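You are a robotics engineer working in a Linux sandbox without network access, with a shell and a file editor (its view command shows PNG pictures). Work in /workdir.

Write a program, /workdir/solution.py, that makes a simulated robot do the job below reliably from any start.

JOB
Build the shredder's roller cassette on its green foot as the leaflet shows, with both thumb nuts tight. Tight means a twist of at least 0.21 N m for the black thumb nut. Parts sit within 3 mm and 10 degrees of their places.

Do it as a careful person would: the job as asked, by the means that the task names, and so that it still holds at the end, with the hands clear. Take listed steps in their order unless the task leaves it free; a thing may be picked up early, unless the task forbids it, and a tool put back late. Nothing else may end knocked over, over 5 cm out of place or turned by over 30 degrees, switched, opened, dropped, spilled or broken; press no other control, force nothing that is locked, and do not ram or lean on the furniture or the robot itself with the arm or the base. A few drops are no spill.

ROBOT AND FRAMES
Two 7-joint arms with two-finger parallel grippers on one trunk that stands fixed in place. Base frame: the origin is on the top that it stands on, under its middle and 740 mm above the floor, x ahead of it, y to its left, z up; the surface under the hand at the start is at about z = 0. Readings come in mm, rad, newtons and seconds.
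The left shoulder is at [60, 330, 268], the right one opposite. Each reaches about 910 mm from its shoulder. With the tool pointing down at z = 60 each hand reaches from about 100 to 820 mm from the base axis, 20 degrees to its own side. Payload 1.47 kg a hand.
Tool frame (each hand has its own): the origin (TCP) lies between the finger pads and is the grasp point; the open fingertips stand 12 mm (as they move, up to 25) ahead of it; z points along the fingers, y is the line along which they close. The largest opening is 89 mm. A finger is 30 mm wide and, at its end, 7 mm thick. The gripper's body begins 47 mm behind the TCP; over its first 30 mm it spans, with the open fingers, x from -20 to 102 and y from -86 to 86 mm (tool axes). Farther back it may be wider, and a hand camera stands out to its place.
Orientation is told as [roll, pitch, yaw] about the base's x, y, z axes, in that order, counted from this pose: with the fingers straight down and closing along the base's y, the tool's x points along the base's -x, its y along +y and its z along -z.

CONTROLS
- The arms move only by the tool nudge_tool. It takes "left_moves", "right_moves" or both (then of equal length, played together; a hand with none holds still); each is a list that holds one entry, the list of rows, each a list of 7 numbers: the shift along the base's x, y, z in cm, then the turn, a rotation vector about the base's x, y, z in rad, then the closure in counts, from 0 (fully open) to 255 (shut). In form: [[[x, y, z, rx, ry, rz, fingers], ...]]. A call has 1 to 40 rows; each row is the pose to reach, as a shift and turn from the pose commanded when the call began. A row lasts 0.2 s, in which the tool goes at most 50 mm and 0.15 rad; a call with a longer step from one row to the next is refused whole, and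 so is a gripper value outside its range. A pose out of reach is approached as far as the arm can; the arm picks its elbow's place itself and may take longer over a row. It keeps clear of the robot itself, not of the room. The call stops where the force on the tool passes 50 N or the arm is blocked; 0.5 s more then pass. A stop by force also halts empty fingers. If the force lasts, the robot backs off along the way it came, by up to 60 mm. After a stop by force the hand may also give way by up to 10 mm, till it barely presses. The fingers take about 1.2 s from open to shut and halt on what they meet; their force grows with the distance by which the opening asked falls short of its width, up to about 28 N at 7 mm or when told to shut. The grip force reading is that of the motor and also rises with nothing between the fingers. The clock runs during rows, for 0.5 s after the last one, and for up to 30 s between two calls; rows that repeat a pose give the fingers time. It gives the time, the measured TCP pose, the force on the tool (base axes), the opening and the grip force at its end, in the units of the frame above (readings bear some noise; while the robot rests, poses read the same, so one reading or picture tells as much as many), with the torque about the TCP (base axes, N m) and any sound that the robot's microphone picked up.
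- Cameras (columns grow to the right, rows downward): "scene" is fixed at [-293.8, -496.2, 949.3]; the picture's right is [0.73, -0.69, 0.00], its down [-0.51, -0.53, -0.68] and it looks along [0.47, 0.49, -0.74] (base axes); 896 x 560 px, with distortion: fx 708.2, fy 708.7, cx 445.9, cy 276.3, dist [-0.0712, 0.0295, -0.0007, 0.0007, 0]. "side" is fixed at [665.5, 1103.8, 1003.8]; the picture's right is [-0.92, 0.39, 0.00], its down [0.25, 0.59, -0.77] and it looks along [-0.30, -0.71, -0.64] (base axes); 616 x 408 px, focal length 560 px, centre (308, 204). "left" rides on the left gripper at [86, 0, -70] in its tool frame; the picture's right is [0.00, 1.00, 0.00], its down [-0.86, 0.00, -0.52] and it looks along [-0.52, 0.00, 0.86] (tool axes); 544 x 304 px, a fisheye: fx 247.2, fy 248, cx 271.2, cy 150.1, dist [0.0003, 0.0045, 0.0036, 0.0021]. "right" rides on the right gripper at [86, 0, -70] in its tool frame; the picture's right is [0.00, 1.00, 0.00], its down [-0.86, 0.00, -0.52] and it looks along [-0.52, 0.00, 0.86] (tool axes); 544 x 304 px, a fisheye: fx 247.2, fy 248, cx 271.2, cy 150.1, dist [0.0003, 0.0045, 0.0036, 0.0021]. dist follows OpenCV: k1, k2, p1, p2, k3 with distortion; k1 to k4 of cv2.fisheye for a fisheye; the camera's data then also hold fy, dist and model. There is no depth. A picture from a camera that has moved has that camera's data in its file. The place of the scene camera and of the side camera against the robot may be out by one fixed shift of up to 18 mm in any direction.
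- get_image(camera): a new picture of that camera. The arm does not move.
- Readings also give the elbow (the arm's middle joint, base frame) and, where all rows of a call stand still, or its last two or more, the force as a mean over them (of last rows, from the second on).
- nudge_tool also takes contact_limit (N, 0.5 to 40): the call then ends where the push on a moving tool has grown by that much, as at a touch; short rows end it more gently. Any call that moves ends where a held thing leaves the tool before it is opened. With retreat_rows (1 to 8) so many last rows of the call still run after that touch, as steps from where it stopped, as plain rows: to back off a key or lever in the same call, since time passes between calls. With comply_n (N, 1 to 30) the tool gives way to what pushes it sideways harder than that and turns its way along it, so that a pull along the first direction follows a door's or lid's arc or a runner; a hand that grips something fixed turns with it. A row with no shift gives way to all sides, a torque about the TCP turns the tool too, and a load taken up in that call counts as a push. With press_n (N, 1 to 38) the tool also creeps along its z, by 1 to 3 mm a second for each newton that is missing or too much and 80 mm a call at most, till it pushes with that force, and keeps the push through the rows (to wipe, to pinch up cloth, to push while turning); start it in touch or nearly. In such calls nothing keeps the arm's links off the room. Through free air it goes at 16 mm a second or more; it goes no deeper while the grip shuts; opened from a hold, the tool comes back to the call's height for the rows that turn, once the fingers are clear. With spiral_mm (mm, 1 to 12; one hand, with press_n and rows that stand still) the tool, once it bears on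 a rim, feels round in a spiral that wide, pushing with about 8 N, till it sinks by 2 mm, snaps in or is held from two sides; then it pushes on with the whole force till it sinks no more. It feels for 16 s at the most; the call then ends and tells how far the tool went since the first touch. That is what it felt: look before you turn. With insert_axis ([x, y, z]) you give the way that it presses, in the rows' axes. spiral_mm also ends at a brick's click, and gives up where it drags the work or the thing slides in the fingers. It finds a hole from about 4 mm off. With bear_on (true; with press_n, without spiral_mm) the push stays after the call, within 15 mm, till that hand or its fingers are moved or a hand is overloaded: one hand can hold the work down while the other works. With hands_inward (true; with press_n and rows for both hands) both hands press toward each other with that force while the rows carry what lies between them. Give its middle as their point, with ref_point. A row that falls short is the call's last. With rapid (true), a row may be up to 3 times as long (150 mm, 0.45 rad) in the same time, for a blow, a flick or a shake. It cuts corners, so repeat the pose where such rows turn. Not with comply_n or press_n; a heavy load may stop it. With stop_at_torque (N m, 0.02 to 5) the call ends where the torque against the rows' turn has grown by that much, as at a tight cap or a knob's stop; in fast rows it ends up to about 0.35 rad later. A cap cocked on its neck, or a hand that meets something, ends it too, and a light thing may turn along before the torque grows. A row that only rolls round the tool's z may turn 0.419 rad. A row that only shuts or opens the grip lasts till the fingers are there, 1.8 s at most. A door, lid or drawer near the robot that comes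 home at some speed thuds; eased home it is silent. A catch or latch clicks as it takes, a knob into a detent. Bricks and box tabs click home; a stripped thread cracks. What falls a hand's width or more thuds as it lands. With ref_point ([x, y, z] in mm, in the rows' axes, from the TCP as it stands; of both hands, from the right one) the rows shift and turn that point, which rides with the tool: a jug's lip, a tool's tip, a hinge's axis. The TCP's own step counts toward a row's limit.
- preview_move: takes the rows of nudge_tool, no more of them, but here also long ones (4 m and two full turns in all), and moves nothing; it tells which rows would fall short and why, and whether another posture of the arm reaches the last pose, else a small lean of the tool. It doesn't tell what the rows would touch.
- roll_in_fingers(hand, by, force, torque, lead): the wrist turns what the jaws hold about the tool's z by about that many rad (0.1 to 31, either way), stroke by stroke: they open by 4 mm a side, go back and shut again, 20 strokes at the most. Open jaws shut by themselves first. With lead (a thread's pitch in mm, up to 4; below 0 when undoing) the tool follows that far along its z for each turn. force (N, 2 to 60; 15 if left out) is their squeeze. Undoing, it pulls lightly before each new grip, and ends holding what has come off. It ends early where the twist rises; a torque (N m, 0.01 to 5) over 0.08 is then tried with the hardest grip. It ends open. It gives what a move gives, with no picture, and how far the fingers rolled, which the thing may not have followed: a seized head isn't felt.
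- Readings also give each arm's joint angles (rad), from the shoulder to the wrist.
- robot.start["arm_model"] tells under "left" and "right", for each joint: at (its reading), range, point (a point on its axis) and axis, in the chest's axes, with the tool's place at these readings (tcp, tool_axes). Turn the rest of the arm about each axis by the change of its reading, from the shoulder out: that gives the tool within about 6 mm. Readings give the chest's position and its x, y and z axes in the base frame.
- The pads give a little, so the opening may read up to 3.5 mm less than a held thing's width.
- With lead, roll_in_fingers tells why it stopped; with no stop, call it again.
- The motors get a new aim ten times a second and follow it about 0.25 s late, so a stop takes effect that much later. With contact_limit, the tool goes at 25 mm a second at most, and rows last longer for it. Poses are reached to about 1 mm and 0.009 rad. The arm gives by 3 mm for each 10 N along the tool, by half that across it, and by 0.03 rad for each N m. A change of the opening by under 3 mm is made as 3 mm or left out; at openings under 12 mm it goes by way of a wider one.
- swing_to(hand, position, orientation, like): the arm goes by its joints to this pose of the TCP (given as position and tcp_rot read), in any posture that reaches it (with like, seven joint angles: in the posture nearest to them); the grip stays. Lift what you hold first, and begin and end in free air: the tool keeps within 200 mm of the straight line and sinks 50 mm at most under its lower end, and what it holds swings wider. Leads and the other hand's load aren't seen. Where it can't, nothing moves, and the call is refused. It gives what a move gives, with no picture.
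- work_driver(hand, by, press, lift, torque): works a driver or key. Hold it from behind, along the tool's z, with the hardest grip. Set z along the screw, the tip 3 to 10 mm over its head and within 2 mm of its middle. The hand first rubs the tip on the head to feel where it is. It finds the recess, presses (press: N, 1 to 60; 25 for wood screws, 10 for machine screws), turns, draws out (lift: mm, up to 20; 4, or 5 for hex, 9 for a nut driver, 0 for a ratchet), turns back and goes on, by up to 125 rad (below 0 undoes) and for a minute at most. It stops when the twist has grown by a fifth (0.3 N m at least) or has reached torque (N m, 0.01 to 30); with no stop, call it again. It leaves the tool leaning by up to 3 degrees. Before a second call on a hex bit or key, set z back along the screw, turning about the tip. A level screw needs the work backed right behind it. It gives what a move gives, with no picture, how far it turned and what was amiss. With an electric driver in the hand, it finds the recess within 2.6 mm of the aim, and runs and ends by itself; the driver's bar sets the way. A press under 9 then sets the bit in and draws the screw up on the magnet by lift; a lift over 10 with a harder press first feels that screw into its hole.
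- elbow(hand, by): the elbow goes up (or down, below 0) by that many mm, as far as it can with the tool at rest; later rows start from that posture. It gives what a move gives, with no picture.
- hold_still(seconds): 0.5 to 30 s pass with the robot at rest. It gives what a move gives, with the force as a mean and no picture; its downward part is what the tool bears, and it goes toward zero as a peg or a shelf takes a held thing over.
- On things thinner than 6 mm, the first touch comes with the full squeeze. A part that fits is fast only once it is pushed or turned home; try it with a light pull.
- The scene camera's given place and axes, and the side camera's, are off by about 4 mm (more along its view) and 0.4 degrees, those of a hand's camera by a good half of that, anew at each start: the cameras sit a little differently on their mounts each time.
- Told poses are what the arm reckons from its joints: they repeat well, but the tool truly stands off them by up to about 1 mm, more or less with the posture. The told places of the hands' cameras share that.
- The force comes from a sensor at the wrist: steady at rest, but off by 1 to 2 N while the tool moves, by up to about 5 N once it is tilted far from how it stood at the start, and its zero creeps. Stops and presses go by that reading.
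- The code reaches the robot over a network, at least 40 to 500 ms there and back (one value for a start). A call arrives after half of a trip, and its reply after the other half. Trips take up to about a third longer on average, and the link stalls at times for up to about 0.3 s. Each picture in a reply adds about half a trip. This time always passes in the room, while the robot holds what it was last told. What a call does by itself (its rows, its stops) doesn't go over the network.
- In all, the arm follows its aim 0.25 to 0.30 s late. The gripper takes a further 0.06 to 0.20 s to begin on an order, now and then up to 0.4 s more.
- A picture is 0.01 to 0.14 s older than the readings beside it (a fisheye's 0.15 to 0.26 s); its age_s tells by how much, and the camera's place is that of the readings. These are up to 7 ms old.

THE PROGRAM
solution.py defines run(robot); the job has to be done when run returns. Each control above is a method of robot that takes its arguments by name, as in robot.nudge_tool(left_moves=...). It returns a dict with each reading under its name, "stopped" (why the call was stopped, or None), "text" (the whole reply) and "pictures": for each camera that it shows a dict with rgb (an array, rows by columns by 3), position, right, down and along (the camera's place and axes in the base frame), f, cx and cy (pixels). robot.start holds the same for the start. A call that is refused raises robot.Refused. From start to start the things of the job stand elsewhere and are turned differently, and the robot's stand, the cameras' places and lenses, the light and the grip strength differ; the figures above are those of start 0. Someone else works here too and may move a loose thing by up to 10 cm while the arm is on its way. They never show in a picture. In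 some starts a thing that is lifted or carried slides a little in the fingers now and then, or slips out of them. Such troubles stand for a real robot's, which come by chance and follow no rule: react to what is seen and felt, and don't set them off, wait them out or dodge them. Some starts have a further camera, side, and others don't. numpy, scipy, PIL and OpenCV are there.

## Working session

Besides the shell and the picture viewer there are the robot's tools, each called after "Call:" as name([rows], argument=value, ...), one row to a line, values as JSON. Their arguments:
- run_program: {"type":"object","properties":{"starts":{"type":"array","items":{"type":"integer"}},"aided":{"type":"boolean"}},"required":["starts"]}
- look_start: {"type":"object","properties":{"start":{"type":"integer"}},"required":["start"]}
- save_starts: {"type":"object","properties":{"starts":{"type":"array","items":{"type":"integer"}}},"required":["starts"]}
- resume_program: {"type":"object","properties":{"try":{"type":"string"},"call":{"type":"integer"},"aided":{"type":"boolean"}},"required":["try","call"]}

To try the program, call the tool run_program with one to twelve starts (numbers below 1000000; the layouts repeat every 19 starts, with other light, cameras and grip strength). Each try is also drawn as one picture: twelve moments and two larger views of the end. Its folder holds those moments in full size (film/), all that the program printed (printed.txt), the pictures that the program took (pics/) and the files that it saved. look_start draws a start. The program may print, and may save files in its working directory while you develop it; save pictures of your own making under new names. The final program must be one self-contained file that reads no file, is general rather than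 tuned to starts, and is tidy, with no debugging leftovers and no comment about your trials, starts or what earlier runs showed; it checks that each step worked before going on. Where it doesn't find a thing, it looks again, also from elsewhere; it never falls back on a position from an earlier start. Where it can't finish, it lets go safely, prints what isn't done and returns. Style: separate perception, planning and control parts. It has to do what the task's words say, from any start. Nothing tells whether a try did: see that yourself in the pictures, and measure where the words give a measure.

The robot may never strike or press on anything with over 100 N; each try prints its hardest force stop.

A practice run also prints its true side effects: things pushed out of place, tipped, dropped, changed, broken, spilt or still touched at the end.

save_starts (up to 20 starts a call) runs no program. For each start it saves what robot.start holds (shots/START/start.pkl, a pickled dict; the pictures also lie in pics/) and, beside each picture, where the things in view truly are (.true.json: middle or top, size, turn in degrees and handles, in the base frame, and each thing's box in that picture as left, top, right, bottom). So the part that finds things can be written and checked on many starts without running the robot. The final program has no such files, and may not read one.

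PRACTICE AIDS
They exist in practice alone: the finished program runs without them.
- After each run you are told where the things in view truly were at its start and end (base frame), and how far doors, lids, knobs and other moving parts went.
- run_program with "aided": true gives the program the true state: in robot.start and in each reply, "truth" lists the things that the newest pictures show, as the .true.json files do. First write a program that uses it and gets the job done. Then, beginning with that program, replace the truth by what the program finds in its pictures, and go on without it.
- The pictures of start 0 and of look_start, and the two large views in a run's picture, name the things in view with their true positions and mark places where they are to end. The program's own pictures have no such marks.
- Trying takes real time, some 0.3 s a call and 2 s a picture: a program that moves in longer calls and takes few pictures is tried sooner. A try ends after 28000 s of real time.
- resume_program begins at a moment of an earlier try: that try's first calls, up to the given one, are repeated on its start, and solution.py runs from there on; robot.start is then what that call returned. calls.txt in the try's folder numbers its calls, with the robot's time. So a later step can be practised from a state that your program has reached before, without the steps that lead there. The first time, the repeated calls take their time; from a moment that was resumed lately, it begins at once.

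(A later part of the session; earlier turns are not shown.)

```bash
cd /workdir && cat src/2_fit.py src/3_find.py
```

```text
# ------------------------------------------------------------------ edge models
# An edge model is an array of rows: a point, then the edge's direction there.

def rim(radius, z, y=0.0, angles=None):
    angles = np.linspace(0, 2 * np.pi, int(12 + 1.3 * radius), False) if angles is None else angles
    x, across = heading(angles).T
    return np.c_[radius * x, y + radius * across, z + 0 * x, -across, x, 0 * x]


def border(corners, z, shares):
    """Points along the sides of a polygon whose corners run anticlockwise."""
    rows = []
    for first, second in zip(corners, np.roll(corners, -1, 0)):
        side = second - first
        rows += [[*(first + share * side), z, *side / np.linalg.norm(side), 0] for share in shares(side)]
    return np.array(rows)


def rectangle(half, z):
    corners = np.array([(1, -1), (1, 1), (-1, 1), (-1, -1)]) * half
    return border(corners, z, lambda side: np.linspace(0.07, 0.93, int(np.linalg.norm(side) / 8)))


def facing(edges, eye):
    """By how much the eye lies outside the upright face below each edge point, as a slope."""
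    sight = eye - edges[:, :3]
    return (sight[:, 0] * edges[:, 4] - sight[:, 1] * edges[:, 3]) / np.linalg.norm(sight, axis=1)


def part_edges(kind, eye):
    """The edges of a part as seen from a point in the part's own frame."""
    top, radius = kind.height, kind.width / 2
    if kind.hexagon:
        corners = kind.bore / np.sqrt(3) * heading(deg(np.arange(30, 390, 60)))
        bore = border(corners, top, lambda side: (0.2, 0.35, 0.5, 0.65, 0.8))
    else:
        bore = rim(kind.bore / 2, top)
    if kind is GEAR:
        tooth = [(19.3, -0.14), (24.4, -0.03), (24.4, 0.03), (19.3, 0.14)]
        corners = [r * heading(deg(20) * n + angle) for n in range(18) for r, angle in tooth]
        flanks = border(np.array(corners), top, lambda side: [0.5])
        return np.vstack([flanks, bore])
    if kind is RING:
        outline = rim(radius - 0.4, top - 0.8)
        return np.vstack([outline[facing(outline, eye) < 0.45], bore])
    if kind.length:
        outline = rectangle((radius, kind.length / 2), top)
        bore = np.vstack([rim(kind.bore / 2, top, y) for y in (SHAFT_Y, -SHAFT_Y)])
    else:
        outline = rim(radius, top)
    lower = outline[facing(outline, eye) > 0.2] - (0, 0, top - kind.waist, 0, 0, 0)
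    return np.vstack([outline, lower, bore])


def foot_edges(eye):
    """The edges of the bare foot, its shafts and its posts as seen from a point in its frame."""
    outline = rectangle(FOOT_HALF, FOOT_TOP)
    slope = facing(outline, eye)
    edges = [outline[(slope < -0.03) | (slope > 0.15)]]
    for y, radius, top in [(side * y, *pin) for y, *pin in PINS for side in (1, -1)]:
        away = np.array([0, y]) - eye[:2]
        distance, bearing = np.linalg.norm(away), np.arctan2(away[1], away[0])
        if distance > 35:
            edges.append(rim(radius - 0.8, top, y, bearing + np.linspace(-0.9, 0.9, 7)))
            for side in heading(bearing + np.array([1, -1]) * (np.pi / 2 + np.arcsin(radius / distance))):
                edges.append([[*(radius * side + (0, y)), z, 0, 0, 1] for z in np.linspace(102, 114, 6)])
    return np.vstack(edges)


def turn_of(places):
    places = np.asarray(places, float)
    return (Rotation.from_rotvec(places[..., [4, 5, 3]] * (1, 1, 0))
            * Rotation.from_rotvec(places[..., [4, 5, 3]] * (0, 0, 1))).as_matrix()


def put(edges, places):
    """The points and directions of an edge model in the base frame, for one place or for many."""
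    turn = np.swapaxes(turn_of(places), -1, -2)
    return edges[:, :3] @ turn + places[..., None, :3], edges[:, 3:] @ turn


def visible(model, picture, place):
    """Those edges of a model, put at this place, that the picture can show."""
    edges = model((picture.position - place[:3]) @ turn_of(place))
    return edges[picture.at(picture.usable, put(edges, place)[0]) > 0]


# ------------------------------------------------------------------ fitting edge models

def fit_edges(views, size, reaches):
    """Finds the numbers, each of about unit size, with which views() lies on the pictures' edges.

    views(numbers) lists (picture, points, directions). Also gives the share of points that agree.
    """
    numbers = np.zeros(size)
    for reach in reaches:
        found = [picture.nearest_edges(points, tangents, reach) for picture, points, tangents in views(numbers)]
        pixels, normals, clear = (np.concatenate(column) for column in zip(*found))

        def misses(trial):
            expected = np.vstack([picture.project(points) for picture, points, _ in views(trial)])
            return ((expected - pixels) * normals).sum(1)

        miss = misses(numbers)
        slopes = np.array([misses(numbers + 0.01 * unit) - miss for unit in np.eye(size)]).T / 0.01
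        step = np.zeros(size)
        for _ in range(5):
            weighted = slopes.T * clear / (1 + ((miss + slopes @ step) / max(0.4, reach / 5)) ** 2)
            step = -np.linalg.solve(weighted @ slopes + np.eye(size), weighted @ miss + numbers)
        numbers = numbers + step
    return numbers, np.mean(clear & (abs(miss + slopes @ step) < 0.8))


def fit_part(picture, kind, guess, search, freedom):
    """The place of a part near a guess, and the share of its edges that the picture bears out.

    search lists the changes of the place that are tried first; freedom lists the ways in which
    the best of them is then refined, each as large as the doubt along it.
    """
    model = partial(part_edges, kind)
    edges = visible(model, picture, guess)
    if len(edges) < 15:
        return guess, 0.0
    trials = guess + search
    start = trials[picture.contrast(*put(edges, trials)).mean(1).argmax()]
    edges = visible(model, picture, start)
    if len(edges) < 15:
        return guess, 0.0
    numbers, agreement = fit_edges(lambda trial: [(picture, *put(edges, start + trial @ freedom))],
                                   len(freedom), (2.5, 2, 1.5))
    return start + numbers @ freedom, agreement


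def lattice(*axes):
    """All sums of steps along several ways; each axis is a way and its list of steps."""
    sums = np.zeros((1, 6))
    for way, steps in axes:
        sums = (sums[:, None] + np.outer(steps, way)).reshape(-1, 6)
    return sums


def calibrate(pictures, foot):
    """The foot's place and the error of a hand camera's mount, from views at several yaws."""
    mount, freedom = np.zeros(6), np.array([10 * X, 10 * Y, 0.1 * YAW])
    for reaches in ((8, 6, 5, 4), (3, 2, 2, 1.5)):
        models = [visible(foot_edges, picture.remounted(mount), foot) for picture in pictures]

        def views(trial):
            return [(picture.remounted(mount + trial[3:] * MOUNT_DOUBT), *put(edges, foot + trial[:3] @ freedom))
                    for picture, edges in zip(pictures, models)]

        numbers, agreement = fit_edges(views, 9, reaches)
        foot, mount = foot + numbers[:3] @ freedom, mount + numbers[3:] * MOUNT_DOUBT
    return foot, mount, agreement


# ------------------------------------------------------------------ finding things

@dataclass(eq=False)
class Part:
    """A part that was seen: from how far at the nearest, and how often."""
    kind: Kind
    place: np.ndarray
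    distance: float = 0.0
    sightings: int = 1


def outline_of(kind, place, margin=0.0, z=0.0):
    """Points around a thing at this place, that far outside it and that high above its underside."""
    radius = kind.width / 2 + margin
    return put(rectangle((radius, kind.length / 2 + margin), z) if kind.length else rim(radius, z), place)[0]


def face_of(kind, place):
    """Points on the top face of a thing at this place."""
    return outline_of(kind, place, -min(8, (kind.width - kind.bore) / 4), kind.height)


def disc(radius):
    return cv2.getStructuringElement(cv2.MORPH_ELLIPSE, (2 * int(radius) + 1,) * 2)


def top_view(picture, height, cell):
    """The picture's colours on a level plane, as far as the camera looks down steeply enough."""
    grid = ground_grid(picture.position[:2] - 480, picture.position[:2] + 480, cell, height)
    steep = np.linalg.norm(grid[..., :2] - picture.position[:2], axis=-1) < 1.45 * picture.position[2]
    return picture.at(picture.colours, grid) * steep, grid[..., :2]


def patches_of(colours, colour, cell):
    """Where a top view has this colour, with bores and other small gaps filled."""
    patches = cv2.morphologyEx((colours == colour).astype(np.uint8), cv2.MORPH_CLOSE, disc(1))
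    _, gaps, stats, _ = cv2.connectedComponentsWithStats(1 - patches, connectivity=4)
    return patches | (stats[:, cv2.CC_STAT_AREA] * cell ** 2 < 600)[gaps]


def round_patches(picture, kinds):
    """The kinds and rough places of round patches that have a part's colour and size."""
    colours, grid = top_view(picture, 9, 2)
    for kind in kinds:
        depth = cv2.distanceTransform(patches_of(colours, kind.colour, 2), cv2.DIST_L2, 5) * 4 / kind.width
        cores = (depth > 0.7) & (depth < 1.45) & (depth > cv2.dilate(depth, disc(kind.width / 4)) - 0.1)
        _, _, stats, middles = cv2.connectedComponentsWithStats(cores.astype(np.uint8))
        for (_, _, *size, _), middle in zip(stats[1:], middles[1:]):
            if max(size) < 0.35 * kind.width:
                yield kind, np.array([*grid[0, 0] + 2 * middle[::-1], 0, 0, 0, 0])


def bar_patches(picture, kinds):
    """The kinds and rough places of bars that fill a patch of their colour and stand out from it."""
    colours, grid = top_view(picture, 9, 4)
    around = ground_grid((-112, -112), (113, 113), 4)[..., :2]
    for kind in kinds:
        patches = patches_of(colours, kind.colour, 4)
        _, _, stats, _ = cv2.connectedComponentsWithStats(patches)
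        for left, top, columns, rows, area in stats[1:]:
            if not 0.6 < 16 * area / (kind.width * kind.length) < 4:
                continue
            crop, trials = np.s_[top:top + rows, left:left + columns], []
            for yaw in deg(np.arange(0, 180, 4)):
                beyond = box_distance(around, (0, 0, yaw, kind.width / 2, kind.length / 2))
                inside, band = beyond == 0, (beyond > 2) & (beyond < 14)
                merit = cv2.filter2D(patches[crop].astype(np.float32), -1, inside / inside.sum() - band / band.sum(),
                                     borderType=cv2.BORDER_CONSTANT)
                trials.append((merit.max(), *grid[crop].reshape(-1, 2)[merit.argmax()], 0, yaw, 0, 0))
            if max(trials)[0] > 0.5:
                yield kind, np.array(max(trials)[1:])


def fit_on_bench(picture, kind, guess):
    """The place of a part that lies flat near a guess, or None, and how well it shows."""
    steps = np.arange(-6, 6.1, 1.5)
    turns = deg(np.arange(-30, 30, 4)) if kind.hexagon else deg([-3, 0, 3]) if kind.length else [0]
    place, agreement = fit_part(picture, kind, guess, lattice((X, steps), (Y, steps), (YAW, turns)),
                                np.array([5 * X, 5 * Y, 0.1 * YAW]))
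    if (agreement < 0.55 or picture.share(kind.colour, face_of(kind, place)) < 0.6
            or picture.share(WOOD, outline_of(kind, place, 12, kind.height / 2)) < 0.45):
        return None, 0.0
    return place, agreement


def find_parts(picture):
    """The parts that lie flat on the bench in this picture."""
    parts = []
    for kind, guess in [*round_patches(picture, DISCS), *bar_patches(picture, BARS)]:
        place, agreement = fit_on_bench(picture, kind, guess)
        if place is not None and np.mean(picture.at(picture.usable, outline_of(kind, place, 3))) > 0.88:
            parts.append((agreement, Part(kind, place, np.linalg.norm(place[:3] - picture.position))))
    return [part for agreement, part in parts
            if not any(more > agreement and apart(other.place, part.place) < 15 for more, other in parts)]


def find_foot(picture):
    """The rough place of the bare foot, with its label toward the robot, or None."""
    for _, guess in bar_patches(picture, [FOOT]):
        steps = np.arange(-12, 12.1, 2)
        trials = guess + lattice((X, steps), (Y, steps), (YAW, deg(np.arange(-6, 6.1, 2))))
        edges = visible(foot_edges, picture, guess)
        if len(edges) < 50:
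            continue
        contrast = picture.contrast(*put(edges, trials)).mean(1)
        place = trials[contrast.argmax()]
        if contrast.max() > 0.4 and picture.share(WOOD, outline_of(FOOT, place, 20, 9)) > 0.5:
            place[3] = wrap(place[3] + np.pi * (heading(place[3]) @ place[:2] < 0))
            return place
    return None


def fit_in_hand(picture, kind, guess, yaw):
    """The place of a held part, which may have slid or turned between the pads, or None."""
    forward, sideways = heading(yaw) @ [X, Y], heading(yaw + np.pi / 2) @ [X, Y]
    pitch = heading(yaw + np.pi / 2) @ [LEAN_X, LEAN_Y]
    turns = deg(np.arange(-9, 10, 3)) if kind.hexagon else [0]
    place, agreement = fit_part(picture, kind, guess, lattice((forward, (-1, 0, 1)), (YAW, turns)),
                                np.array([forward, 0.5 * sideways, 0.1 * Z, 0.05 * YAW, 0.01 * pitch]))
    note("  in hand", agreement, (place - guess) @ np.array([forward, sideways, Z, YAW * 57.3, pitch * 57.3]).T, "guess", guess)  #D
    if agreement > 0.5 and apart(place, guess) < 2:
        return np.array([*guess[:3], place[3], 0, 0])
    search = lattice((forward, np.arange(-15, 15.1, 1)), (Z, np.arange(-10, 8.1, 1)), (YAW, turns))
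    place, agreement = fit_part(picture, kind, guess, search,
                                np.array([3 * forward, 0.5 * sideways, 3 * Z, 0.05 * YAW, 0.03 * pitch]))
    note("  SLID", agreement, (place - guess) @ np.array([forward, sideways, Z, YAW * 57.3, pitch * 57.3]).T)  #D
    return place if agreement > 0.5 else None


def height_on_pins(picture, kind, seat):
    """How far above its seat a part hangs on the pins, or None if it is not on them."""
    search = lattice((Z, np.arange(-5, POST_TOP + 2 - seat[2], 0.5)))
    place, agreement = fit_part(picture, kind, seat, search, np.array([0.3 * X, 0.3 * Y, 3 * Z, 0.03 * YAW]))
    note("  on pins", agreement, picture.share(kind.colour, face_of(kind, place)), place - seat)  #D
    if agreement < 0.5 or picture.share(kind.colour, face_of(kind, place)) < 0.5:
        return None
    return place[2] - seat[2]


class Bench:
    """What the pictures have told of the bench: its bare stretches, the foot and the parts."""

    CELL = 4
    LEVELS = (0, 50, 90, 140)

    def __init__(self):
        self.grid = ground_grid((-300, -1100), (1100, 1100), self.CELL)
        self.clear = np.zeros((len(self.LEVELS), *self.grid.shape[:2]), np.uint8)
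        self.foot = None
        self.loose = []
        self.built = []

    def note_wood(self, picture, doubt=0):
        """Marks the cells, at each level, through which the picture sees the bench top."""
        wood = cv2.morphologyEx((picture.colours == WOOD).astype(np.uint8), cv2.MORPH_OPEN, disc(3))
        for index, level in enumerate(self.LEVELS):
            if level < picture.position[2] - 60:
                self.clear[index:] |= cv2.erode(picture.at(wood, self.grid + (0, 0, level)), disc(doubt / self.CELL))

    def note_parts(self, picture):
        """Forgets the parts in whose place the picture shows wood, and enters those that it shows."""
        self.loose = [part for part in self.loose if apart(part.place, picture.position) > 1.2 * picture.position[2]
                      or picture.share(WOOD, face_of(part.kind, part.place) - (0, 0, 4)) < 0.8]
        for part in find_parts(picture):
            if self.is_taken(part.place):
                continue
            twins = [old for old in self.loose if apart(old.place, part.place) < 0.7 * part.kind.width]
            same = [old for old in twins if old.kind is part.kind and apart(old.place, part.place) < 14]
            nearest = min([part] + same, key=lambda seen: seen.distance - 30 * (seen is part))
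            nearest.sightings = 1 + sum(old.sightings for old in same)
            if same or not any(old.distance < part.distance - 100 for old in twins):
                self.loose = [old for old in self.loose if old not in twins] + [nearest]
                if nearest.sightings > 1:
                    self.note_low(nearest.kind, nearest.place, 14)

    def note_low(self, kind, place, margin):
        """What hides the wood here is a known thing and not a tall one."""
        body = body_of(kind, place)
        self.clear |= box_distance(self.grid[..., :2], body) < body.rounding + margin

    def note_foot(self, place):
        self.foot = place
        self.loose = [part for part in self.loose if not self.is_taken(part.place)]
        self.note_low(FOOT, place, 36)

    def is_taken(self, place):
        """Whether the robot or the foot stands there, so that no loose part can."""
        return any(box_distance(place[:2], body) < body.rounding + 8 for body in STAND + self.foot_bodies()[:1])

    def foot_bodies(self):
        if self.foot is None:
            return []
        x, y, _, yaw = self.foot[:4]
        return [body_of(FOOT, self.foot), Body(x, y, yaw, 15, 122, 0, 8)] + [
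            Body(*self.foot[:2] + side * along * heading(yaw + np.pi / 2), 0, 0, 0, 8, top)
            for along, _, top in PINS for side in (1, -1)]

    def sure_of(self, kind):
        return [part for part in self.loose if part.kind is kind and part.sightings > 1]
```

```bash
cd /workdir && cat src/4_plan.py src/5_control.py
```

```text
# ================================================================== PLANNING

@cache
def hand_points(opening):
    """Points on those faces of the gripper that can meet something below or beside it."""
    points = []
    for corners, half in finger_outline(opening):
        for y, z, _ in border(np.array(corners), 0, lambda side: np.arange(0, 1, 9 / np.linalg.norm(side)))[:, :3]:
            points += [(x, side * y, z) for x in (-half, 0, half) for side in (1, -1)]
    for back, front, half, behind in HAND_BLOCKS:
        face = ground_grid((0, -1), (1.01, 1.01), 0.25)[:, ::2].reshape(-1, 3)
        points += [(back + x * (front - back), y * half, -z) for x, y, _ in face for z in (behind, behind + 50)]
    return np.array(points)


class Room:
    """The free space as it is known now. Whatever has not been seen through counts as solid."""

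    AHEAD = heading(deg(np.arange(-60, 61, 3)))

    def __init__(self, bench, without=None):
        self.origin = bench.grid[0, 0, :2]
        free = [cv2.morphologyEx(level, cv2.MORPH_CLOSE, disc(3)) for level in bench.clear]
        self.gaps = (np.dstack([cv2.distanceTransform(level, cv2.DIST_L2, 5) for level in free]) - 2) * bench.CELL
        self.tops = np.array([*bench.LEVELS[1:], TALL])
        _, labels, stats, _ = cv2.connectedComponentsWithStats(bench.clear[0])
        top = bench.grid[labels == 1 + stats[1:, cv2.CC_STAT_AREA].argmax()][::5, :2]
        self.walls = (top @ self.AHEAD.T).max(0)
        self.bodies = STAND + bench.foot_bodies() + [
            body_of(part.kind, part.place) for part in bench.loose + bench.built if part is not without]

    def clearance(self, points):
        """The least distance from these points to anything that stands on or behind the bench."""
        ground, z = points[:, :2], points[:, 2]
        cells = np.clip(np.rint((ground - self.origin) / Bench.CELL), 0, np.subtract(self.gaps.shape[:2], 1)).astype(int)
        gaps = [np.maximum(self.gaps[tuple(cells.T)], z[:, None] - self.tops), self.walls - ground @ self.AHEAD.T]
        gaps += [np.maximum(box_distance(ground, body) - body.rounding, z - body.top)
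                 for body in self.bodies if apart(body, ground[0]) < 450 and body.top > z.min() - 40]
        return min(40, *(gap.min() for gap in gaps))

    def clearance_along(self, poses, shape):
        return min(self.clearance(from_tool(shape, pose)) for pose in poses)


def polar(base, point):
    x, y = np.subtract(point[:2], base)
    return np.arctan2(y, x), np.hypot(x, y)


def eased(length):
    """Shares of a way of this many full steps, with a soft start and a soft end."""
    count = int(np.ceil(length)) + 2
    speeds = np.minimum(np.minimum(np.arange(1, count + 1), np.arange(count, 0, -1)), 3)
    return (np.cumsum(speeds) / speeds.sum())[:, None]


def line(start, goal, turn_step=TURN_STEP):
    change = np.subtract(goal, start)
    length = max(np.linalg.norm(change[:3]) / STEP, np.linalg.norm(change[3:]) / turn_step)
    return start + change * eased(length) if length > 0.02 else np.array([goal])


def arc(base, start, goal):
    """The way from one pose to another around the arm's own base."""
    first, last = (np.array([*polar(base, pose), *pose[2:]]) for pose in (start, goal))
    change = last - first
    length = np.linalg.norm([change[0] * max(first[1], last[1]), change[1], change[2]])
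    steps = first + change * eased(max(length / STEP, np.linalg.norm(change[3:]) / TURN_STEP))
    return np.c_[base + steps[:, 1:2] * heading(steps[:, 0]), steps[:, 2:]]


def backed(pose, distance):
    return Pose(*from_tool(np.array([0, 0, -distance]), pose), *pose[3:])


def route(room, base, start, goal, shape):
    """The way to a pose: back along the fingers, across as low as is free, and down again."""
    ends = [backed(pose, max(0, CARRY_Z - pose.z) / np.cos(pose.tilt)) for pose in (start, goal)]
    for height in (CARRY_Z, 240, TALL + 45):
        first, last = (pose._replace(z=max(pose.z, height)) for pose in ends)
        across = arc(base, first, last)
        if room.clearance_along(across, shape) > 12:
            break
    legs = [(start, ends[0]), (ends[0], first), None, (last, ends[1]), (ends[1], goal)]
    return np.vstack([line(*leg) if leg else across for leg in legs if not leg or apart(*leg, 3) > 2])


# A grasp: the hand's pose, and the opening with which it comes down.
Grasp = namedtuple("Grasp", "arm pose opening cost")


def grasp_pose(kind, place, yaw, tilt, offset):
    """The pose with the part that far along the tool's x and the fingers' lower corner just clear."""
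    tips = place[:2] + offset * heading(yaw)
    return backed(Pose(*tips, place[2] + kind.waist + 1.5 + 15 * abs(np.sin(tilt)), yaw, tilt), fingertip(kind.width))


def grasp_choices(kind):
    """The turns against the part, tilts and offsets with which a kind can be gripped."""
    if kind.length:
        return [(turn, tilt, offset) for turn in deg([90, 270]) for tilt in (0, -0.2, 0.2, -0.4, 0.4)
                for offset in range(-70, 71, 10)]
    return [(turn, tilt, -8 * np.sign(tilt)) for turn in deg(np.arange(0, 360, 20 if kind is GEAR else 15))
            for tilt in (0, -0.26, 0.26, -0.44, 0.44)]


def grasps(room, arm, part, upright_only=False):
    """The ways in which this arm can take a part without touching anything else, best first."""
    found = []
    for turn, tilt, offset in grasp_choices(part.kind):
        pose = arm.wound(grasp_pose(part.kind, part.place, part.place[3] + turn, tilt, offset))
        strain = arm.strain(pose)
        if strain == np.inf or tilt and (upright_only or any(grasp.cost < 3 for grasp in found)):
            continue
        for spare in (16, 8):
            opening = round(part.kind.width + spare)
            clearance = room.clearance_along([pose, backed(pose, 70)][:1 + bool(tilt)], hand_points(opening))
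            if clearance > 3:
                cost = strain + (30 / clearance) ** 2 / 6 + (spare < 16) + abs(offset) / 20 + (tilt != 0) * 5 + abs(tilt) * 4
                found.append(Grasp(arm, pose, opening, cost))
                break
    return sorted(found, key=lambda grasp: grasp.cost)


def free_spots(room, arm, shape):
    """Poses in which the arm can set its load down in the open, as it holds it now; best first."""
    start = arm.pose
    found = []
    for bearing, radius in product(deg(np.arange(-90, 91, 8)), range(270, 520, 35)):
        pose = start._replace(yaw=start.yaw + bearing - polar(arm.base, start)[0])
        pose = Pose(*arm.base + radius * heading(bearing), *pose[2:])
        around = outline_of(RING, np.array([*pose[:2], 0, 0, 0, 0]), 50, 60)
        clearance = min(room.clearance_along([pose], shape), room.clearance(around))
        if clearance > 10 and arm.strain(pose) < np.inf:
            found.append((apart(pose, start) / 20 - clearance, pose))
    return [pose for _, pose in sorted(found)]


def seat_place(foot, seat):
    return foot + np.array([*seat.y * heading(foot[3] + np.pi / 2), seat.z, seat.turn, 0, 0])


def hold_of(pose, place):
    """A held part's place against the hand: along and across its yaw, up, and its turn."""
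    x, y = place[:2] - pose[:2]
    return np.array([*x * heading(-pose.yaw) + y * heading(np.pi / 2 - pose.yaw), place[2] - pose.z, place[3] - pose.yaw])


def held_place(pose, hold):
    shift = hold[0] * heading(pose.yaw) + hold[1] * heading(pose.yaw + np.pi / 2)
    return np.array([*pose[:2] + shift, pose.z + hold[2], pose.yaw + hold[3], 0, 0])


def pose_over(arm, kind, seat, hold, z):
    """The upright pose that holds a part in line with its seat, its underside at this height."""
    yaw = arm.foot[3] + arm.sign * np.pi / 2
    if kind.hexagon or kind.length:
        yaw += wrap(seat[3] - hold[3] - yaw, np.pi if kind.length else np.pi / 3)
    shift = held_place(Pose(0, 0, 0, yaw, 0), hold)[:3]
    return arm.wound(Pose(*np.array([*seat[:2], z]) - shift, yaw, 0))


# ================================================================== CONTROL

class Mishap(Exception):
    """A step did not work out; the job looks anew and tries again."""


class Link:
    """The robot, together with its newest readings."""

    def __init__(self, robot):
        self.robot = robot
        self.reading = robot.start

    def call(self, control, **arguments):
        self.reading = getattr(self.robot, control)(**arguments)
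        return self.reading["stopped"]


class Arm:
    """One arm with its gripper and its hand camera."""

    def __init__(self, link, side):
        self.link, self.side = link, side
        self.sign = 1 if side == "left" else -1
        self.base = np.array(BASES[side])
        self.opening = FULL_OPENING
        self.mount = np.zeros(6)
        self.wood = None
        self.foot = None
        self.parked = False

    def read(self, name):
        return np.array(self.link.reading[f"{self.side}_{name}"], float)

    @property
    def pose(self):
        """The measured pose, with the yaw counted on through full turns as the wrist has them."""
        position, (_, tilt, yaw) = self.read("position"), self.read("tcp_rot")
        wrist = polar(self.base, position)[0] + self.sign * (self.read("joint angles")[6] + np.pi)
        return Pose(*position, wrist + wrap(yaw - wrist), tilt)

    def wound(self, pose):
        """The same pose with its yaw counted within the wrist's range."""
        middle = polar(self.base, pose)[0] + self.sign * np.pi
        return pose._replace(yaw=middle + wrap(pose.yaw - middle))

    def strain(self, pose):
        """How awkward a pose is for this arm; infinite where it is surely out of reach."""
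        twist = abs(pose.yaw - polar(self.base, pose)[0] - self.sign * np.pi)
        radius = apart(self.base, backed(pose, WRIST_LENGTH))
        if twist > deg(155) or not 195 < radius < 690:
            return np.inf
        crowding = max(0, 280 - apart(self.base * (1, -1), pose)) / 20
        return (twist / 2) ** 4 / 2 + max(0, 240 - radius) / 20 + max(0, radius - 560) / 30 + crowding

    def picture(self, data):
        picture = Picture(data).remounted(self.mount)
        picture.hide_hand(self.pose, self.read("opening"))
        if self.wood is None:
            self.wood = picture.wood_tone()
        picture.sort_colours(self.wood)
        return picture

    def look(self):
        return self.picture(self.link.robot.get_image(camera=self.side)["pictures"][self.side])

    def rows(self, poses, origin=None):
        """The rows that lead through these poses, from the measured pose or from a given one."""
        poses = np.array(poses)
        position, turn = self.read("position"), Rotation.from_euler("xyz", self.read("tcp_rot"))
        if origin is not None:
            position, turn = origin[:3], Rotation.from_euler("yz", origin[[4, 3]])
        turns = (Rotation.from_euler("yz", poses[:, [4, 3]]) * turn.inv()).as_rotvec()
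        for before, after in zip(turns, turns[1:]):
            if before @ after < 0 and np.linalg.norm(before) > 2:
                after *= 1 - 2 * np.pi / np.linalg.norm(after)
        return self.with_fingers(np.c_[(poses[:, :3] - position) / 10, turns])

    def with_fingers(self, moves):
        closure = np.clip((FULL_OPENING - self.opening) / 0.349, 0, 255)
        return {f"{self.side}_moves": [[[*map(float, move), float(closure)] for move in moves]]}

    def can_follow(self, poses):
        sparse = np.array(poses)[::-(len(poses) // 20 + 1)][::-1]
        return "would fall short" not in self.link.robot.preview_move(**self.rows(sparse))["text"]

    def follow(self, poses, **guards):
        """Goes through the poses and tells why it stopped early, if it did."""
        self.parked = False
        for first in range(0, len(poses), 40):
            rows = self.rows(poses[first:first + 40], poses[first - 1] if first else None)
            stopped = self.link.call("nudge_tool", **rows, **guards)
            if stopped:
                return stopped
        return None

    def travel(self, poses):
        """Goes through free air, and makes sure of having arrived."""
        stopped = self.follow(np.vstack([poses, poses[-1:]]))
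        if stopped or apart(self.pose, poses[-1], 3) > 6 or abs(wrap(self.pose.yaw - poses[-1][3])) > 0.1:
            raise Mishap(f"the {self.side} hand did not get where it was sent ({stopped})")

    def settle(self, goal):
        """Closes in on a pose near by until the readings agree with it."""
        for _ in range(4):
            if apart(self.pose, goal) < 0.6 and abs(self.pose.z - goal.z) < 1 and abs(self.pose.yaw - goal.yaw) < 0.012:
                return
            self.travel(line(self.pose, goal) if apart(self.pose, goal, 3) > 8 or abs(self.pose.yaw - goal.yaw) > 0.1
                        else np.array([goal]))

    def feel_to(self, goal, limit=TOUCH, slow_at=()):
        """Goes straight to a pose, slowest near the given heights; tells whether something stopped it."""
        start, length, gone = self.pose, apart(self.pose, goal, 3), [0]
        while gone[-1] < length:
            z = start.z + (goal.z - start.z) * gone[-1] / length
            gone.append(min(length, gone[-1] + (1.5 if any(-5 < z - level < 6 for level in slow_at) else 4)))
        poses = start + np.outer(gone[1:] + [length], np.subtract(goal, start) / max(length, 1e-6))
        return self.follow(poses, contact_limit=limit) is not None

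    def fingers(self, opening):
        self.opening = opening
        self.link.call("nudge_tool", **self.with_fingers([np.zeros(6)]))

    def holds(self, kind):
        return abs(self.read("opening") - kind.width + 1) < 4

    def twist(self, angle, step, **guards):
        """Turns the hand clockwise about the upright; tells whether the torque stopped it."""
        angles = np.linspace(0, angle, int(np.ceil(angle / step)) + 1)[1:]
        stopped = self.link.call("nudge_tool", **self.with_fingers([(0, 0, 0, 0, 0, -turn) for turn in angles]), **guards)
        if stopped and "torque" not in stopped:
            raise Mishap(stopped)
        return stopped is not None
```

```bash
cd /workdir && cat src/6_job.py
```

```text
# ================================================================== THE JOB

class Job:
    """Looks over the bench, then brings one part after the other to its seat."""

    def __init__(self, robot):
        self.link = Link(robot)
        self.arms = [Arm(self.link, side) for side in BASES]
        self.active = self.arms[0]
        self.bench = Bench()
        scene = Picture(robot.start["pictures"]["scene"])
        scene.sort_colours(scene.wood_tone())
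        self.bench.note_wood(scene, doubt=30)
        for arm in self.arms:
            self.bench.note_wood(arm.picture(robot.start["pictures"][arm.side]))

    # ---------------------------------------------------------------- getting about

    def way(self, arm, goal, load=()):
        shape = np.vstack([hand_points(round(arm.read("opening").item())), *load])
        return route(Room(self.bench), arm.base, arm.pose, goal, shape)

    def go(self, arm, goal, load=()):
        arm.travel(self.way(arm, goal, load))

    def is_open(self, arm, goal):
        """Whether the arm can get to a pose high above the bench without coming near a wall."""
        way = self.way(arm, goal)
        high = [pose for pose in way if pose[2] > TALL + 30]
        return Room(self.bench).clearance_along(high[len(high) // 3:], hand_points(88)) > 30 and arm.can_follow(way)

    def lookout(self, arm, bearing, radius, z, tilt):
        """A pose with the camera outward; the bearing counts toward the arm's own side."""
        bearing = arm.sign * deg(bearing)
        return Pose(*arm.base + radius * heading(bearing), z, bearing + arm.sign * np.pi, tilt)

    def park(self, arm):
        for bearing, radius in product(range(55, -10, -12), (380, 290)):
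            if arm.parked:
                return
            goal = self.lookout(arm, bearing, radius, 400, 0.1)
            if self.is_open(arm, goal):
                self.go(arm, goal)
                arm.parked = True
                note("  parked", arm.side, bearing, radius)  #D

    def hand_over_to(self, arm):
        for other in self.arms:
            if other is not arm:
                self.park(other)
        self.active = arm

    # ---------------------------------------------------------------- looking

    def look(self, arm):
        picture = arm.look()
        self.bench.note_wood(picture)
        self.bench.note_parts(picture)
        return picture

    def survey(self, arm, radius):
        """Pictures of the bench from around this arm's base, outward first and then inward."""
        for bearing, tilt in [*product((-20, 15, 50), [0.65]), *product((50, 15, -20, -55), [0.1]), (-55, 0.65)]:
            goal = self.lookout(arm, bearing, radius, 345, tilt)
            if bearing < -30:
                self.hand_over_to(arm)
            if self.is_open(arm, goal):
                self.go(arm, goal)
                yield self.look(arm)

    def gauge(self, arm):
        """Measures the foot, and this hand's camera against it, with the wrist at several yaws."""
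        foot, pictures = self.bench.foot, []
        for twist in (200, 130, 60, 270):
            self.go(arm, Pose(*foot[:2], CARRY_Z + 10, polar(arm.base, foot)[0] + arm.sign * deg(twist), 0))
            pictures.append(arm.look())
        arm.foot, arm.mount, agreement = calibrate(pictures, foot)
        note("gauge", arm.side, arm.foot[:2], np.degrees(arm.foot[3]), arm.mount, agreement)  #D
        if agreement < 0.5:
            raise Mishap("the foot could not be measured")
        self.bench.note_foot(arm.foot)
        for picture in pictures:
            self.bench.note_wood(picture.remounted(arm.mount))
            self.bench.note_parts(picture.remounted(arm.mount))

    def get_to_know(self):
        feet = []
        for arm in self.arms:
            if feet:
                self.hand_over_to(arm)
            for radius in (400, 320, 480):
                feet += [foot for foot in map(find_foot, self.survey(arm, radius)) if foot is not None]
                if feet:
                    break
            else:
                raise Mishap("the foot was not found")
            if self.bench.foot is None:
                self.bench.note_foot(min(feet, key=lambda foot: sum(apart(foot, other) for other in feet)))
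            self.hand_over_to(arm)
            self.gauge(arm)

    def search_for(self, kind):
        """Looks over the bench again, each time from other places, until such a part shows."""
        for radius in (380, 290, 490):
            for arm in sorted(self.arms, key=lambda arm: arm is not self.active):
                self.hand_over_to(arm)
                if any(self.bench.sure_of(kind) for _ in self.survey(arm, radius)):
                    return
        raise Mishap(f"no {kind.name} was found")

    # ---------------------------------------------------------------- taking a part

    def choose(self, kind):
        """A part of this kind and a grasp for it that its arm can really get to."""
        if not self.bench.sure_of(kind):
            self.search_for(kind)
        options = []
        for part in self.bench.sure_of(kind):
            room = Room(self.bench, without=part)
            options += [(grasp.cost + 1.5 * (arm is not self.active), part, grasp)
                        for arm in self.arms for grasp in grasps(room, arm, part)[:12]]
        for _, part, grasp in sorted(options, key=lambda option: option[0]):
            self.hand_over_to(grasp.arm)
            if grasp.arm.can_follow([*self.way(grasp.arm, backed(grasp.pose, HOVER)), grasp.pose]):
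                return part, grasp
            note("  unreachable", grasp.arm.side, np.array(grasp.pose))  #D
        raise Mishap(f"no {kind.name} can be reached")

    def close_in(self, part, grasp):
        """Goes above a part and measures it there; gives the part and the grasp as they are now."""
        arm, kind = grasp.arm, part.kind
        arm.opening = grasp.opening
        self.go(arm, backed(grasp.pose, HOVER))
        for _ in range(3):
            picture = self.look(arm)
            seen = [near for near in self.bench.loose if near.kind is kind and apart(near.place, part.place) < 25]
            place = fit_on_bench(picture, kind, seen[0].place)[0] if seen else None
            if place is None:
                self.bench.loose = [other for other in self.bench.loose if other not in seen]
                self.go(arm, arm.pose._replace(z=260))
                self.look(arm)
                raise Mishap(f"the {kind.name} is no longer where it was")
            part, aimed = seen[0], grasp.pose
            part.place = place
            options = sorted(grasps(Room(self.bench, without=part), arm, part), key=lambda option: (
                option.cost + 3 * abs(option.pose.yaw - aimed.yaw) + 10 * abs(option.pose.tilt - aimed.tilt)))
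            if not options:
                raise Mishap(f"there is no room around the {kind.name}")
            grasp = options[0]
            note("  closer", place, np.array(grasp.pose), grasp.opening, grasp.cost)  #D
            if apart(grasp.pose, aimed) < 12 and abs(grasp.pose.yaw - aimed.yaw) < 0.4:
                return part, grasp
            self.go(arm, backed(grasp.pose, HOVER))
        raise Mishap(f"the {kind.name} could not be measured")

    def grip(self, part, grasp):
        """Comes down on a part and grips it; gives its place against the hand."""
        arm = grasp.arm
        arm.opening = grasp.opening
        arm.travel(line(arm.pose, backed(grasp.pose, 35)))
        arm.settle(backed(grasp.pose, 35))
        if arm.feel_to(grasp.pose) and arm.pose.z > grasp.pose.z + 2.5:
            raise Mishap(f"the fingers met something on their way down to the {part.kind.name}")
        arm.fingers(part.kind.width - 10)
        note("  grip", arm.read("opening"), arm.read("gripper_force"), np.subtract(arm.pose, grasp.pose))  #D
        if not arm.holds(part.kind):
            raise Mishap(f"the fingers missed the {part.kind.name}")
        self.bench.loose.remove(part)
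        return hold_of(arm.pose, part.place) * (1, 0, 1, 1)

    def load_of(self, arm, kind, hold):
        """The outline of the held part in the tool frame."""
        return [to_tool(outline_of(kind, held_place(arm.pose, hold)), arm.pose)]

    def set_down(self, arm, kind, hold):
        """Puts the held part on a free stretch of the bench, where it can be taken upright."""
        load = self.load_of(arm, kind, hold)
        for spot in free_spots(Room(self.bench), arm, np.vstack([hand_points(round(kind.width + 16)), *load]))[:8]:
            spot = spot._replace(z=-hold[2])
            if arm.can_follow([*self.way(arm, backed(spot, 20), load), spot]):
                self.go(arm, backed(spot, 20), load)
                arm.feel_to(spot, 5)
                self.bench.loose.append(Part(kind, held_place(arm.pose, hold) * (1, 1, 0, 1, 0, 0), 300, 2))
                arm.fingers(kind.width + 12)
                return
        raise Mishap(f"there is no free place for the {kind.name}")

    def take(self, kind):
        """Gets a part of this kind into an upright hand; gives the arm and the part's place against it."""
        for _ in range(3):
            part, grasp = self.close_in(*self.choose(kind))
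            hold = self.grip(part, grasp)
            if not grasp.pose.tilt:
                return grasp.arm, hold
            self.set_down(grasp.arm, kind, hold)
        raise Mishap(f"the {kind.name} could not be taken upright")

    # ---------------------------------------------------------------- seating a part

    def measure_hold(self, arm, kind, hold):
        place = fit_in_hand(arm.look(), kind, held_place(arm.pose, hold), arm.pose.yaw) if arm.holds(kind) else None
        if place is None:
            raise Mishap(f"the {kind.name} is no longer in the hand as it was")
        return hold_of(arm.pose, place)

    def lower(self, arm, seat, hold):
        """Threads the held part onto its pins and takes it as far down as the hand can go."""
        kind, place = seat.kind, seat_place(arm.foot, seat)
        top = POST_TOP if kind.length or kind is NUT else SHAFT_TOP
        self.go(arm, pose_over(arm, kind, place, hold, POST_TOP + 12), self.load_of(arm, kind, hold))
        for _ in range(4):
            hold = self.measure_hold(arm, kind, hold)
            arm.settle(pose_over(arm, kind, place, hold, POST_TOP + 5))
            goal = pose_over(arm, kind, place, hold, max(seat.z + 1.5, LOWEST_OVER_PINS + hold[2]))
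            stopped = arm.feel_to(goal, slow_at=np.array([top, SHOULDER]) - hold[2])
            reached = arm.pose.z + hold[2]
            note("  lowered", stopped, reached, goal.z + hold[2], arm.read("contact_force"), np.subtract(arm.pose, goal))  #D
            if reached < top - 5:
                return hold
            arm.travel(line(arm.pose, pose_over(arm, kind, place, hold, POST_TOP + 12)))
        raise Mishap(f"the {kind.name} does not go onto its pins")

    def screw_down(self, arm, seat):
        """Runs the held nut down its stud, stroke by stroke, and tightens it."""
        stud = seat_place(arm.foot, seat)
        wound_back = polar(arm.base, stud)[0] + arm.sign * np.pi + STROKE / 2

        def take_anew(yaw):
            arm.fingers(NUT.width + 10)
            goal = Pose(*stud[:2], arm.pose.z, yaw, 0)
            arm.travel(line(arm.pose, goal, turn_step=0.38))
            arm.settle(goal)
            arm.fingers(0)
            if not arm.holds(NUT):
                raise Mishap("the thumb nut left its stud")

        arm.fingers(0)
        home = arm.twist(arm.pose.yaw - wound_back + STROKE, 0.2, press_n=3, stop_at_torque=0.1)
        for _ in range(14):
            note("  stroke", home, np.array(arm.pose), arm.read("torque"), arm.read("contact_force"))  #D
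            if home:
                break
            take_anew(wound_back)
            home = arm.twist(STROKE, 0.2, press_n=3, stop_at_torque=0.1)
        for _ in range(4):
            take_anew(wound_back - 0.5)
            arm.twist(2.0, 0.1)
            note("  slip", arm.read("torque"), arm.read("gripper_force"))  #D
            take_anew(wound_back - 0.5)
            tight = arm.twist(1.2, 0.03, stop_at_torque=TIGHT + 0.03)
            note("  check", tight, np.array(arm.pose), arm.read("torque"))  #D
            if tight:
                arm.twist(0.8, 0.05)
                return
        raise Mishap("the thumb nut does not get tight")

    def fill(self, seat):
        """Brings a part to this seat and checks that it sits there."""
        kind = seat.kind
        arm, hold = self.take(kind)
        try:
            hold = self.lower(arm, seat, hold)
        except Mishap:
            if arm.holds(kind):
                self.set_down(arm, kind, hold)
            raise
        if kind is NUT:
            self.screw_down(arm, seat)
        arm.fingers(kind.width + 8)
        place = seat_place(arm.foot, seat)
        arm.travel(line(arm.pose, arm.pose._replace(z=CARRY_Z + 10)))
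        height = height_on_pins(self.look(arm), kind, place)
        if height is None or abs(height) > 2.5:
            note("NOT SEATED", height)  #D
        self.bench.built.append(Part(kind, place))

    def recover(self, arm):
        """Lets go and lifts the hand clear."""
        arm.fingers(min(FULL_OPENING, arm.read("opening") + 10))
        if arm.pose.z < CARRY_Z:
            arm.follow(line(arm.pose, backed(arm.pose, CARRY_Z - arm.pose.z)))

    def build(self):
        self.get_to_know()
        for seat in leaflet():
            for attempt in range(3):
                note("STEP", seat.kind.name, seat.y, seat.z, self.link.reading["time"])  #D
                try:
                    self.fill(seat)
                    break
                except Mishap as mishap:
                    print(f"Trying again: {mishap}.")
                    self.recover(self.active)
            else:
                raise Mishap(f"the {seat.kind.name} could not be seated")
        self.park(self.active)


def run(robot):
    job = Job(robot)
    try:
        job.build()
        print("The cassette is built and both thumb nuts are tight.")
    except Mishap as mishap:
        print(f"Not done: {mishap}.")
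```

```bash
cd /workdir && cat dev/harness.py dev/build.py dev/ed.py dev/lg.sh dev/show.py dev/dbg.py; ls runs; ls runs/022_start2; cat dev/t1.py | head -60
```

```text
# ------------------------------------------------------------------ development only
import pickle, time as _time, traceback
np.set_printoptions(precision=2, suppress=True, linewidth=200)
_LOG = []
def note(*a):
    _LOG.append(' '.join(f'{x:.2f}' if isinstance(x, (float, np.floating)) else str(x) for x in a))
    with open('log.txt', 'a') as f: f.write(_LOG[-1] + '\n')
class _Spy:
    def __init__(s, r):
        s.r = r; s.start = r.start; s.Refused = r.Refused; s.last = r.start; s.shots = []; s.n = 0; s.calls = []
    def __getattr__(s, name):
        def call(**k):
            s.n += 1
            out = getattr(s.r, name)(**k)
            if name == 'get_image':
                c = k['camera']
                s.shots.append(dict(side=c, pic=out['pictures'][c], reading={a: b for a, b in s.last.items() if a.startswith(c + '_') or a == 'time'}, truth=out.get('truth')))
                note('    pic', len(s.shots) - 1, c, 'call', s.n)
                if out.get('truth') and c + '_position' in s.last:
                    p = np.array(s.last[c + '_position'])
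                    near = sorted((t for t in out['truth'] if np.hypot(*(p[:2] - t['centre'][:2])) < 16), key=lambda t: -t['centre'][2])[:1]
                    for t in near: note('    truth', t['name'], t['centre'], t['yaw'], t['tilt'], 'tcp', p)
            elif name == 'preview_move':
                if 'would fall short' in out['text']: note('    preview', out['text'][:260].replace('\n', ' '))
            else:
                s.last = out
                s.calls.append({a: b for a, b in out.items() if a not in ('pictures', 'truth', 'text')})
                if out['stopped']: note('    stop', s.n, out['stopped'])
                for l in out['text'].split('\n'):
                    if 'sound' in l or 'heard' in l: note('    sound', s.n, l[:100])
            return out
        return call
_run = run
def run(robot):
    spy = _Spy(robot); t0 = _time.time(); c0 = _time.process_time()
    global print
    _print = print
    def print(*a): _print(*a); note('PRINT', *a)
    try: _run(spy)
    except Exception: print(traceback.format_exc()[-1200:])
    finally:
        print('sim %.0f s, real %.0f s, cpu %.0f s, %d calls, %d pics' % (spy.last['time'], _time.time() - t0, _time.process_time() - c0, spy.n, len(spy.shots)))
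        pickle.dump(dict(shots=spy.shots, start=robot.start, calls=spy.calls), open('shots.pkl', 'wb'))
import sys,glob,re
s=''.join(open(f).read() for f in sorted(glob.glob('/workdir/src/*.py')))
if 'final' in sys.argv: s=''.join(l for l in s.splitlines(True) if not l.rstrip().endswith('#D'))
else:
    for f in sys.argv[1:]: s+='\n'+open(f).read()
    s+=open('/workdir/dev/harness.py').read()
compile(s,'s','exec'); open('/workdir/solution.py','w').write(s); print(s.count('\n'),'lines')
import glob
def sub(old,new,count=1):
    hits=[f for f in sorted(glob.glob('/workdir/src/*.py')) if old in open(f).read()]
    assert len(hits)==1,(len(hits),old[:80])
    s=open(hits[0]).read(); assert count==0 or s.count(old)==count,(s.count(old),old[:80]); open(hits[0],'w').write(s.replace(old,new))
def redef(name,new):
    """replace a top-level def/class or a method (name like '    def foo') up to the next def of the same depth"""
    import re
    hits=[f for f in sorted(glob.glob('/workdir/src/*.py')) if '\n'+name+'(' in open(f).read()]
    assert len(hits)==1,(len(hits),name)
    s=open(hits[0]).read(); a=s.index('\n'+name+'(')+1; ind=len(name)-len(name.lstrip())
    m=re.compile(r'\n+(?= {0,%d}[^ \n])'%ind).search(s,s.index(':\n',a))
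    b=m.start() if m else len(s.rstrip('\n'))
    open(hits[0],'w').write(s[:a]+new.strip('\n')+s[b:])
#!/bin/bash
# compact log
sed -e 's/; the commanded pose.*//' -e 's/stopped in //' -e 's/the force on the tool changed by as much as was asked/touch/' -e 's/ guess .*//' -e 's/ call [0-9]*//' -e 's/  */ /g' -e 's/ribbed steel //;s/cream //' /workdir/runs/$1*/log.txt | tr '\n' '|' | sed -e 's/|STEP/\nSTEP/g' -e 's/| pic \([0-9]*\) [a-z]*/|#\1/g' | cut -c1-${2:-1500}
from lib import *
run=glob.glob(f'/workdir/runs/{sys.argv[1]}*')[0]; d=pickle.load(open(run+'/shots.pkl','rb'))
idx=[]
for a in sys.argv[4:]:
    idx+=list(range(int(a.split('-')[0]),int(a.split('-')[-1])+1))
ims=[]
for i in idx:
    if i>=len(d['shots']): continue
    im=np.array(d['shots'][i]['pic']['rgb'])[:,112:432].copy() if sys.argv[2][0]=='c' else np.array(d['shots'][i]['pic']['rgb']).copy()
    cv2.putText(im,str(i),(30,16),0,.5,(255,255,0),1); ims.append(im)
mont(ims,'/workdir/tmp/a.png',int(sys.argv[2].lstrip('c')),float(sys.argv[3]))
from lib import *
import re
loadsrc(globals(),'9')
class Run:
    def __init__(s,name):
        s.dir=glob.glob(f'/workdir/runs/{name}*')[0]; s.d=pickle.load(open(s.dir+'/shots.pkl','rb')); s.log=open(s.dir+'/log.txt').read().split('\n')
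        class R: pass
        r=R(); r.start=s.d['start']; s.job=Job(r); s.arms={a.side:a for a in s.job.arms}
        for l in s.log:
            if l.startswith('gauge'):
                v=list(map(float,re.findall(r'-?\d+\.?\d*',l))); a=s.arms[l.split()[1]]; a.foot=np.array([v[0],v[1],0,deg(v[2]),0,0]); a.mount=np.array(v[3:9])
    def pic(s,i):
        sh=s.d['shots'][i]; a=s.arms[sh['side']]; a.link.reading=sh['reading']; return a,a.picture(sh['pic']),sh
def overlay(p,sets,centre,half=75,z=4,cols=((255,0,0),(0,255,255),(255,255,0))):
    c=np.clip(np.round(centre).astype(int),half,[544-half,304-half]); im=cv2.resize(np.clip(p.smooth,0,255).astype(np.uint8)[c[1]-half:c[1]+half,c[0]-half:c[0]+half],None,fx=z,fy=z,interpolation=cv2.INTER_CUBIC)
    for P,col in zip(sets,cols):
        for q in P-c+half: cv2.circle(im,(int(((q[0]+.5)*z-.5)*16),int(((q[1]+.5)*z-.5)*16)),18,col,-1,cv2.LINE_AA,4)
    return im
def model_px(p,kind,place): return p.project(put(visible(partial(part_edges,kind),p,place),place)[0])
002_start0
003_start0
004_start0
005_start0
006_start0
007_start0
008_start0
009_start0
010_start0
011_start0
012_start0
013_start0
014_start0
015_start0
016_start0
017_start0
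018_start0
019_start11
019_start15
019_start7
020_start1
020_start10
020_start11
020_start12
020_start15
020_start16
020_start17
020_start2
020_start4
020_start7
021_start2
022_start0
022_start2
022_start4
calls.txt
film
film.png
log.txt
pics
printed.txt
shots.pkl
solution.py
from lib import *
loadsrc(globals(),'3')
NAME={'cream gear':GEAR,'ribbed steel ring':RING,'blue spacer':SPACER,'bronze bush':BUSH,'black gear cover':COVER,'green end plate':PLATE,'black thumb nut':NUT}
def pics(d):
    st=d['start']; W={}
    for s in ('left','right'):
        p=Picture(st['pictures'][s]); p.hide_hand(Pose(*st[s+'_position'],0,0),88.7); W[s]=p.wood_tone()
    for s in d['shots']:
        p=Picture(s['pic']); p.hide_hand(Pose(*s['pose']),s['opening']); p.sort_colours(W[s['side']]); yield s,p
if __name__=='__main__':
  for n in map(int,sys.argv[1:]):
    d=pickle.load(open(f'/workdir/runs/020_start{n}/shots.pkl','rb')); T=truth(n%19); hits=[0]*len(T); extra=[]; t0=time.time(); feet=[]; E=[]
    for s,p in pics(d):
        f=find_foot(p)
        if f is not None: feet.append(f[[0,1,3]].round(2).tolist())
        for q in find_parts(p):
            dd=[np.hypot(*(q.place[:2]-t['centre'][:2])) for t in T]; i=int(np.argmin(dd))
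            if dd[i]<12 and NAME[T[i]['name']] is q.kind: hits[i]+=1; E.append(dd[i])
            else: extra.append((q.kind.name,*q.place[:2].round().astype(int).tolist(),'!'+T[i]['name'] if dd[i]<12 else ''))
    print(n,len(d['shots']),'%.1fs'%(time.time()-t0),hits,'err',np.round([np.median(E),max(E)],1),'\n  miss',[(t['name'],t['centre']) for t,h in zip(T,hits) if not h],'\n  extra',sorted(extra),'\n  feet',feet)
```

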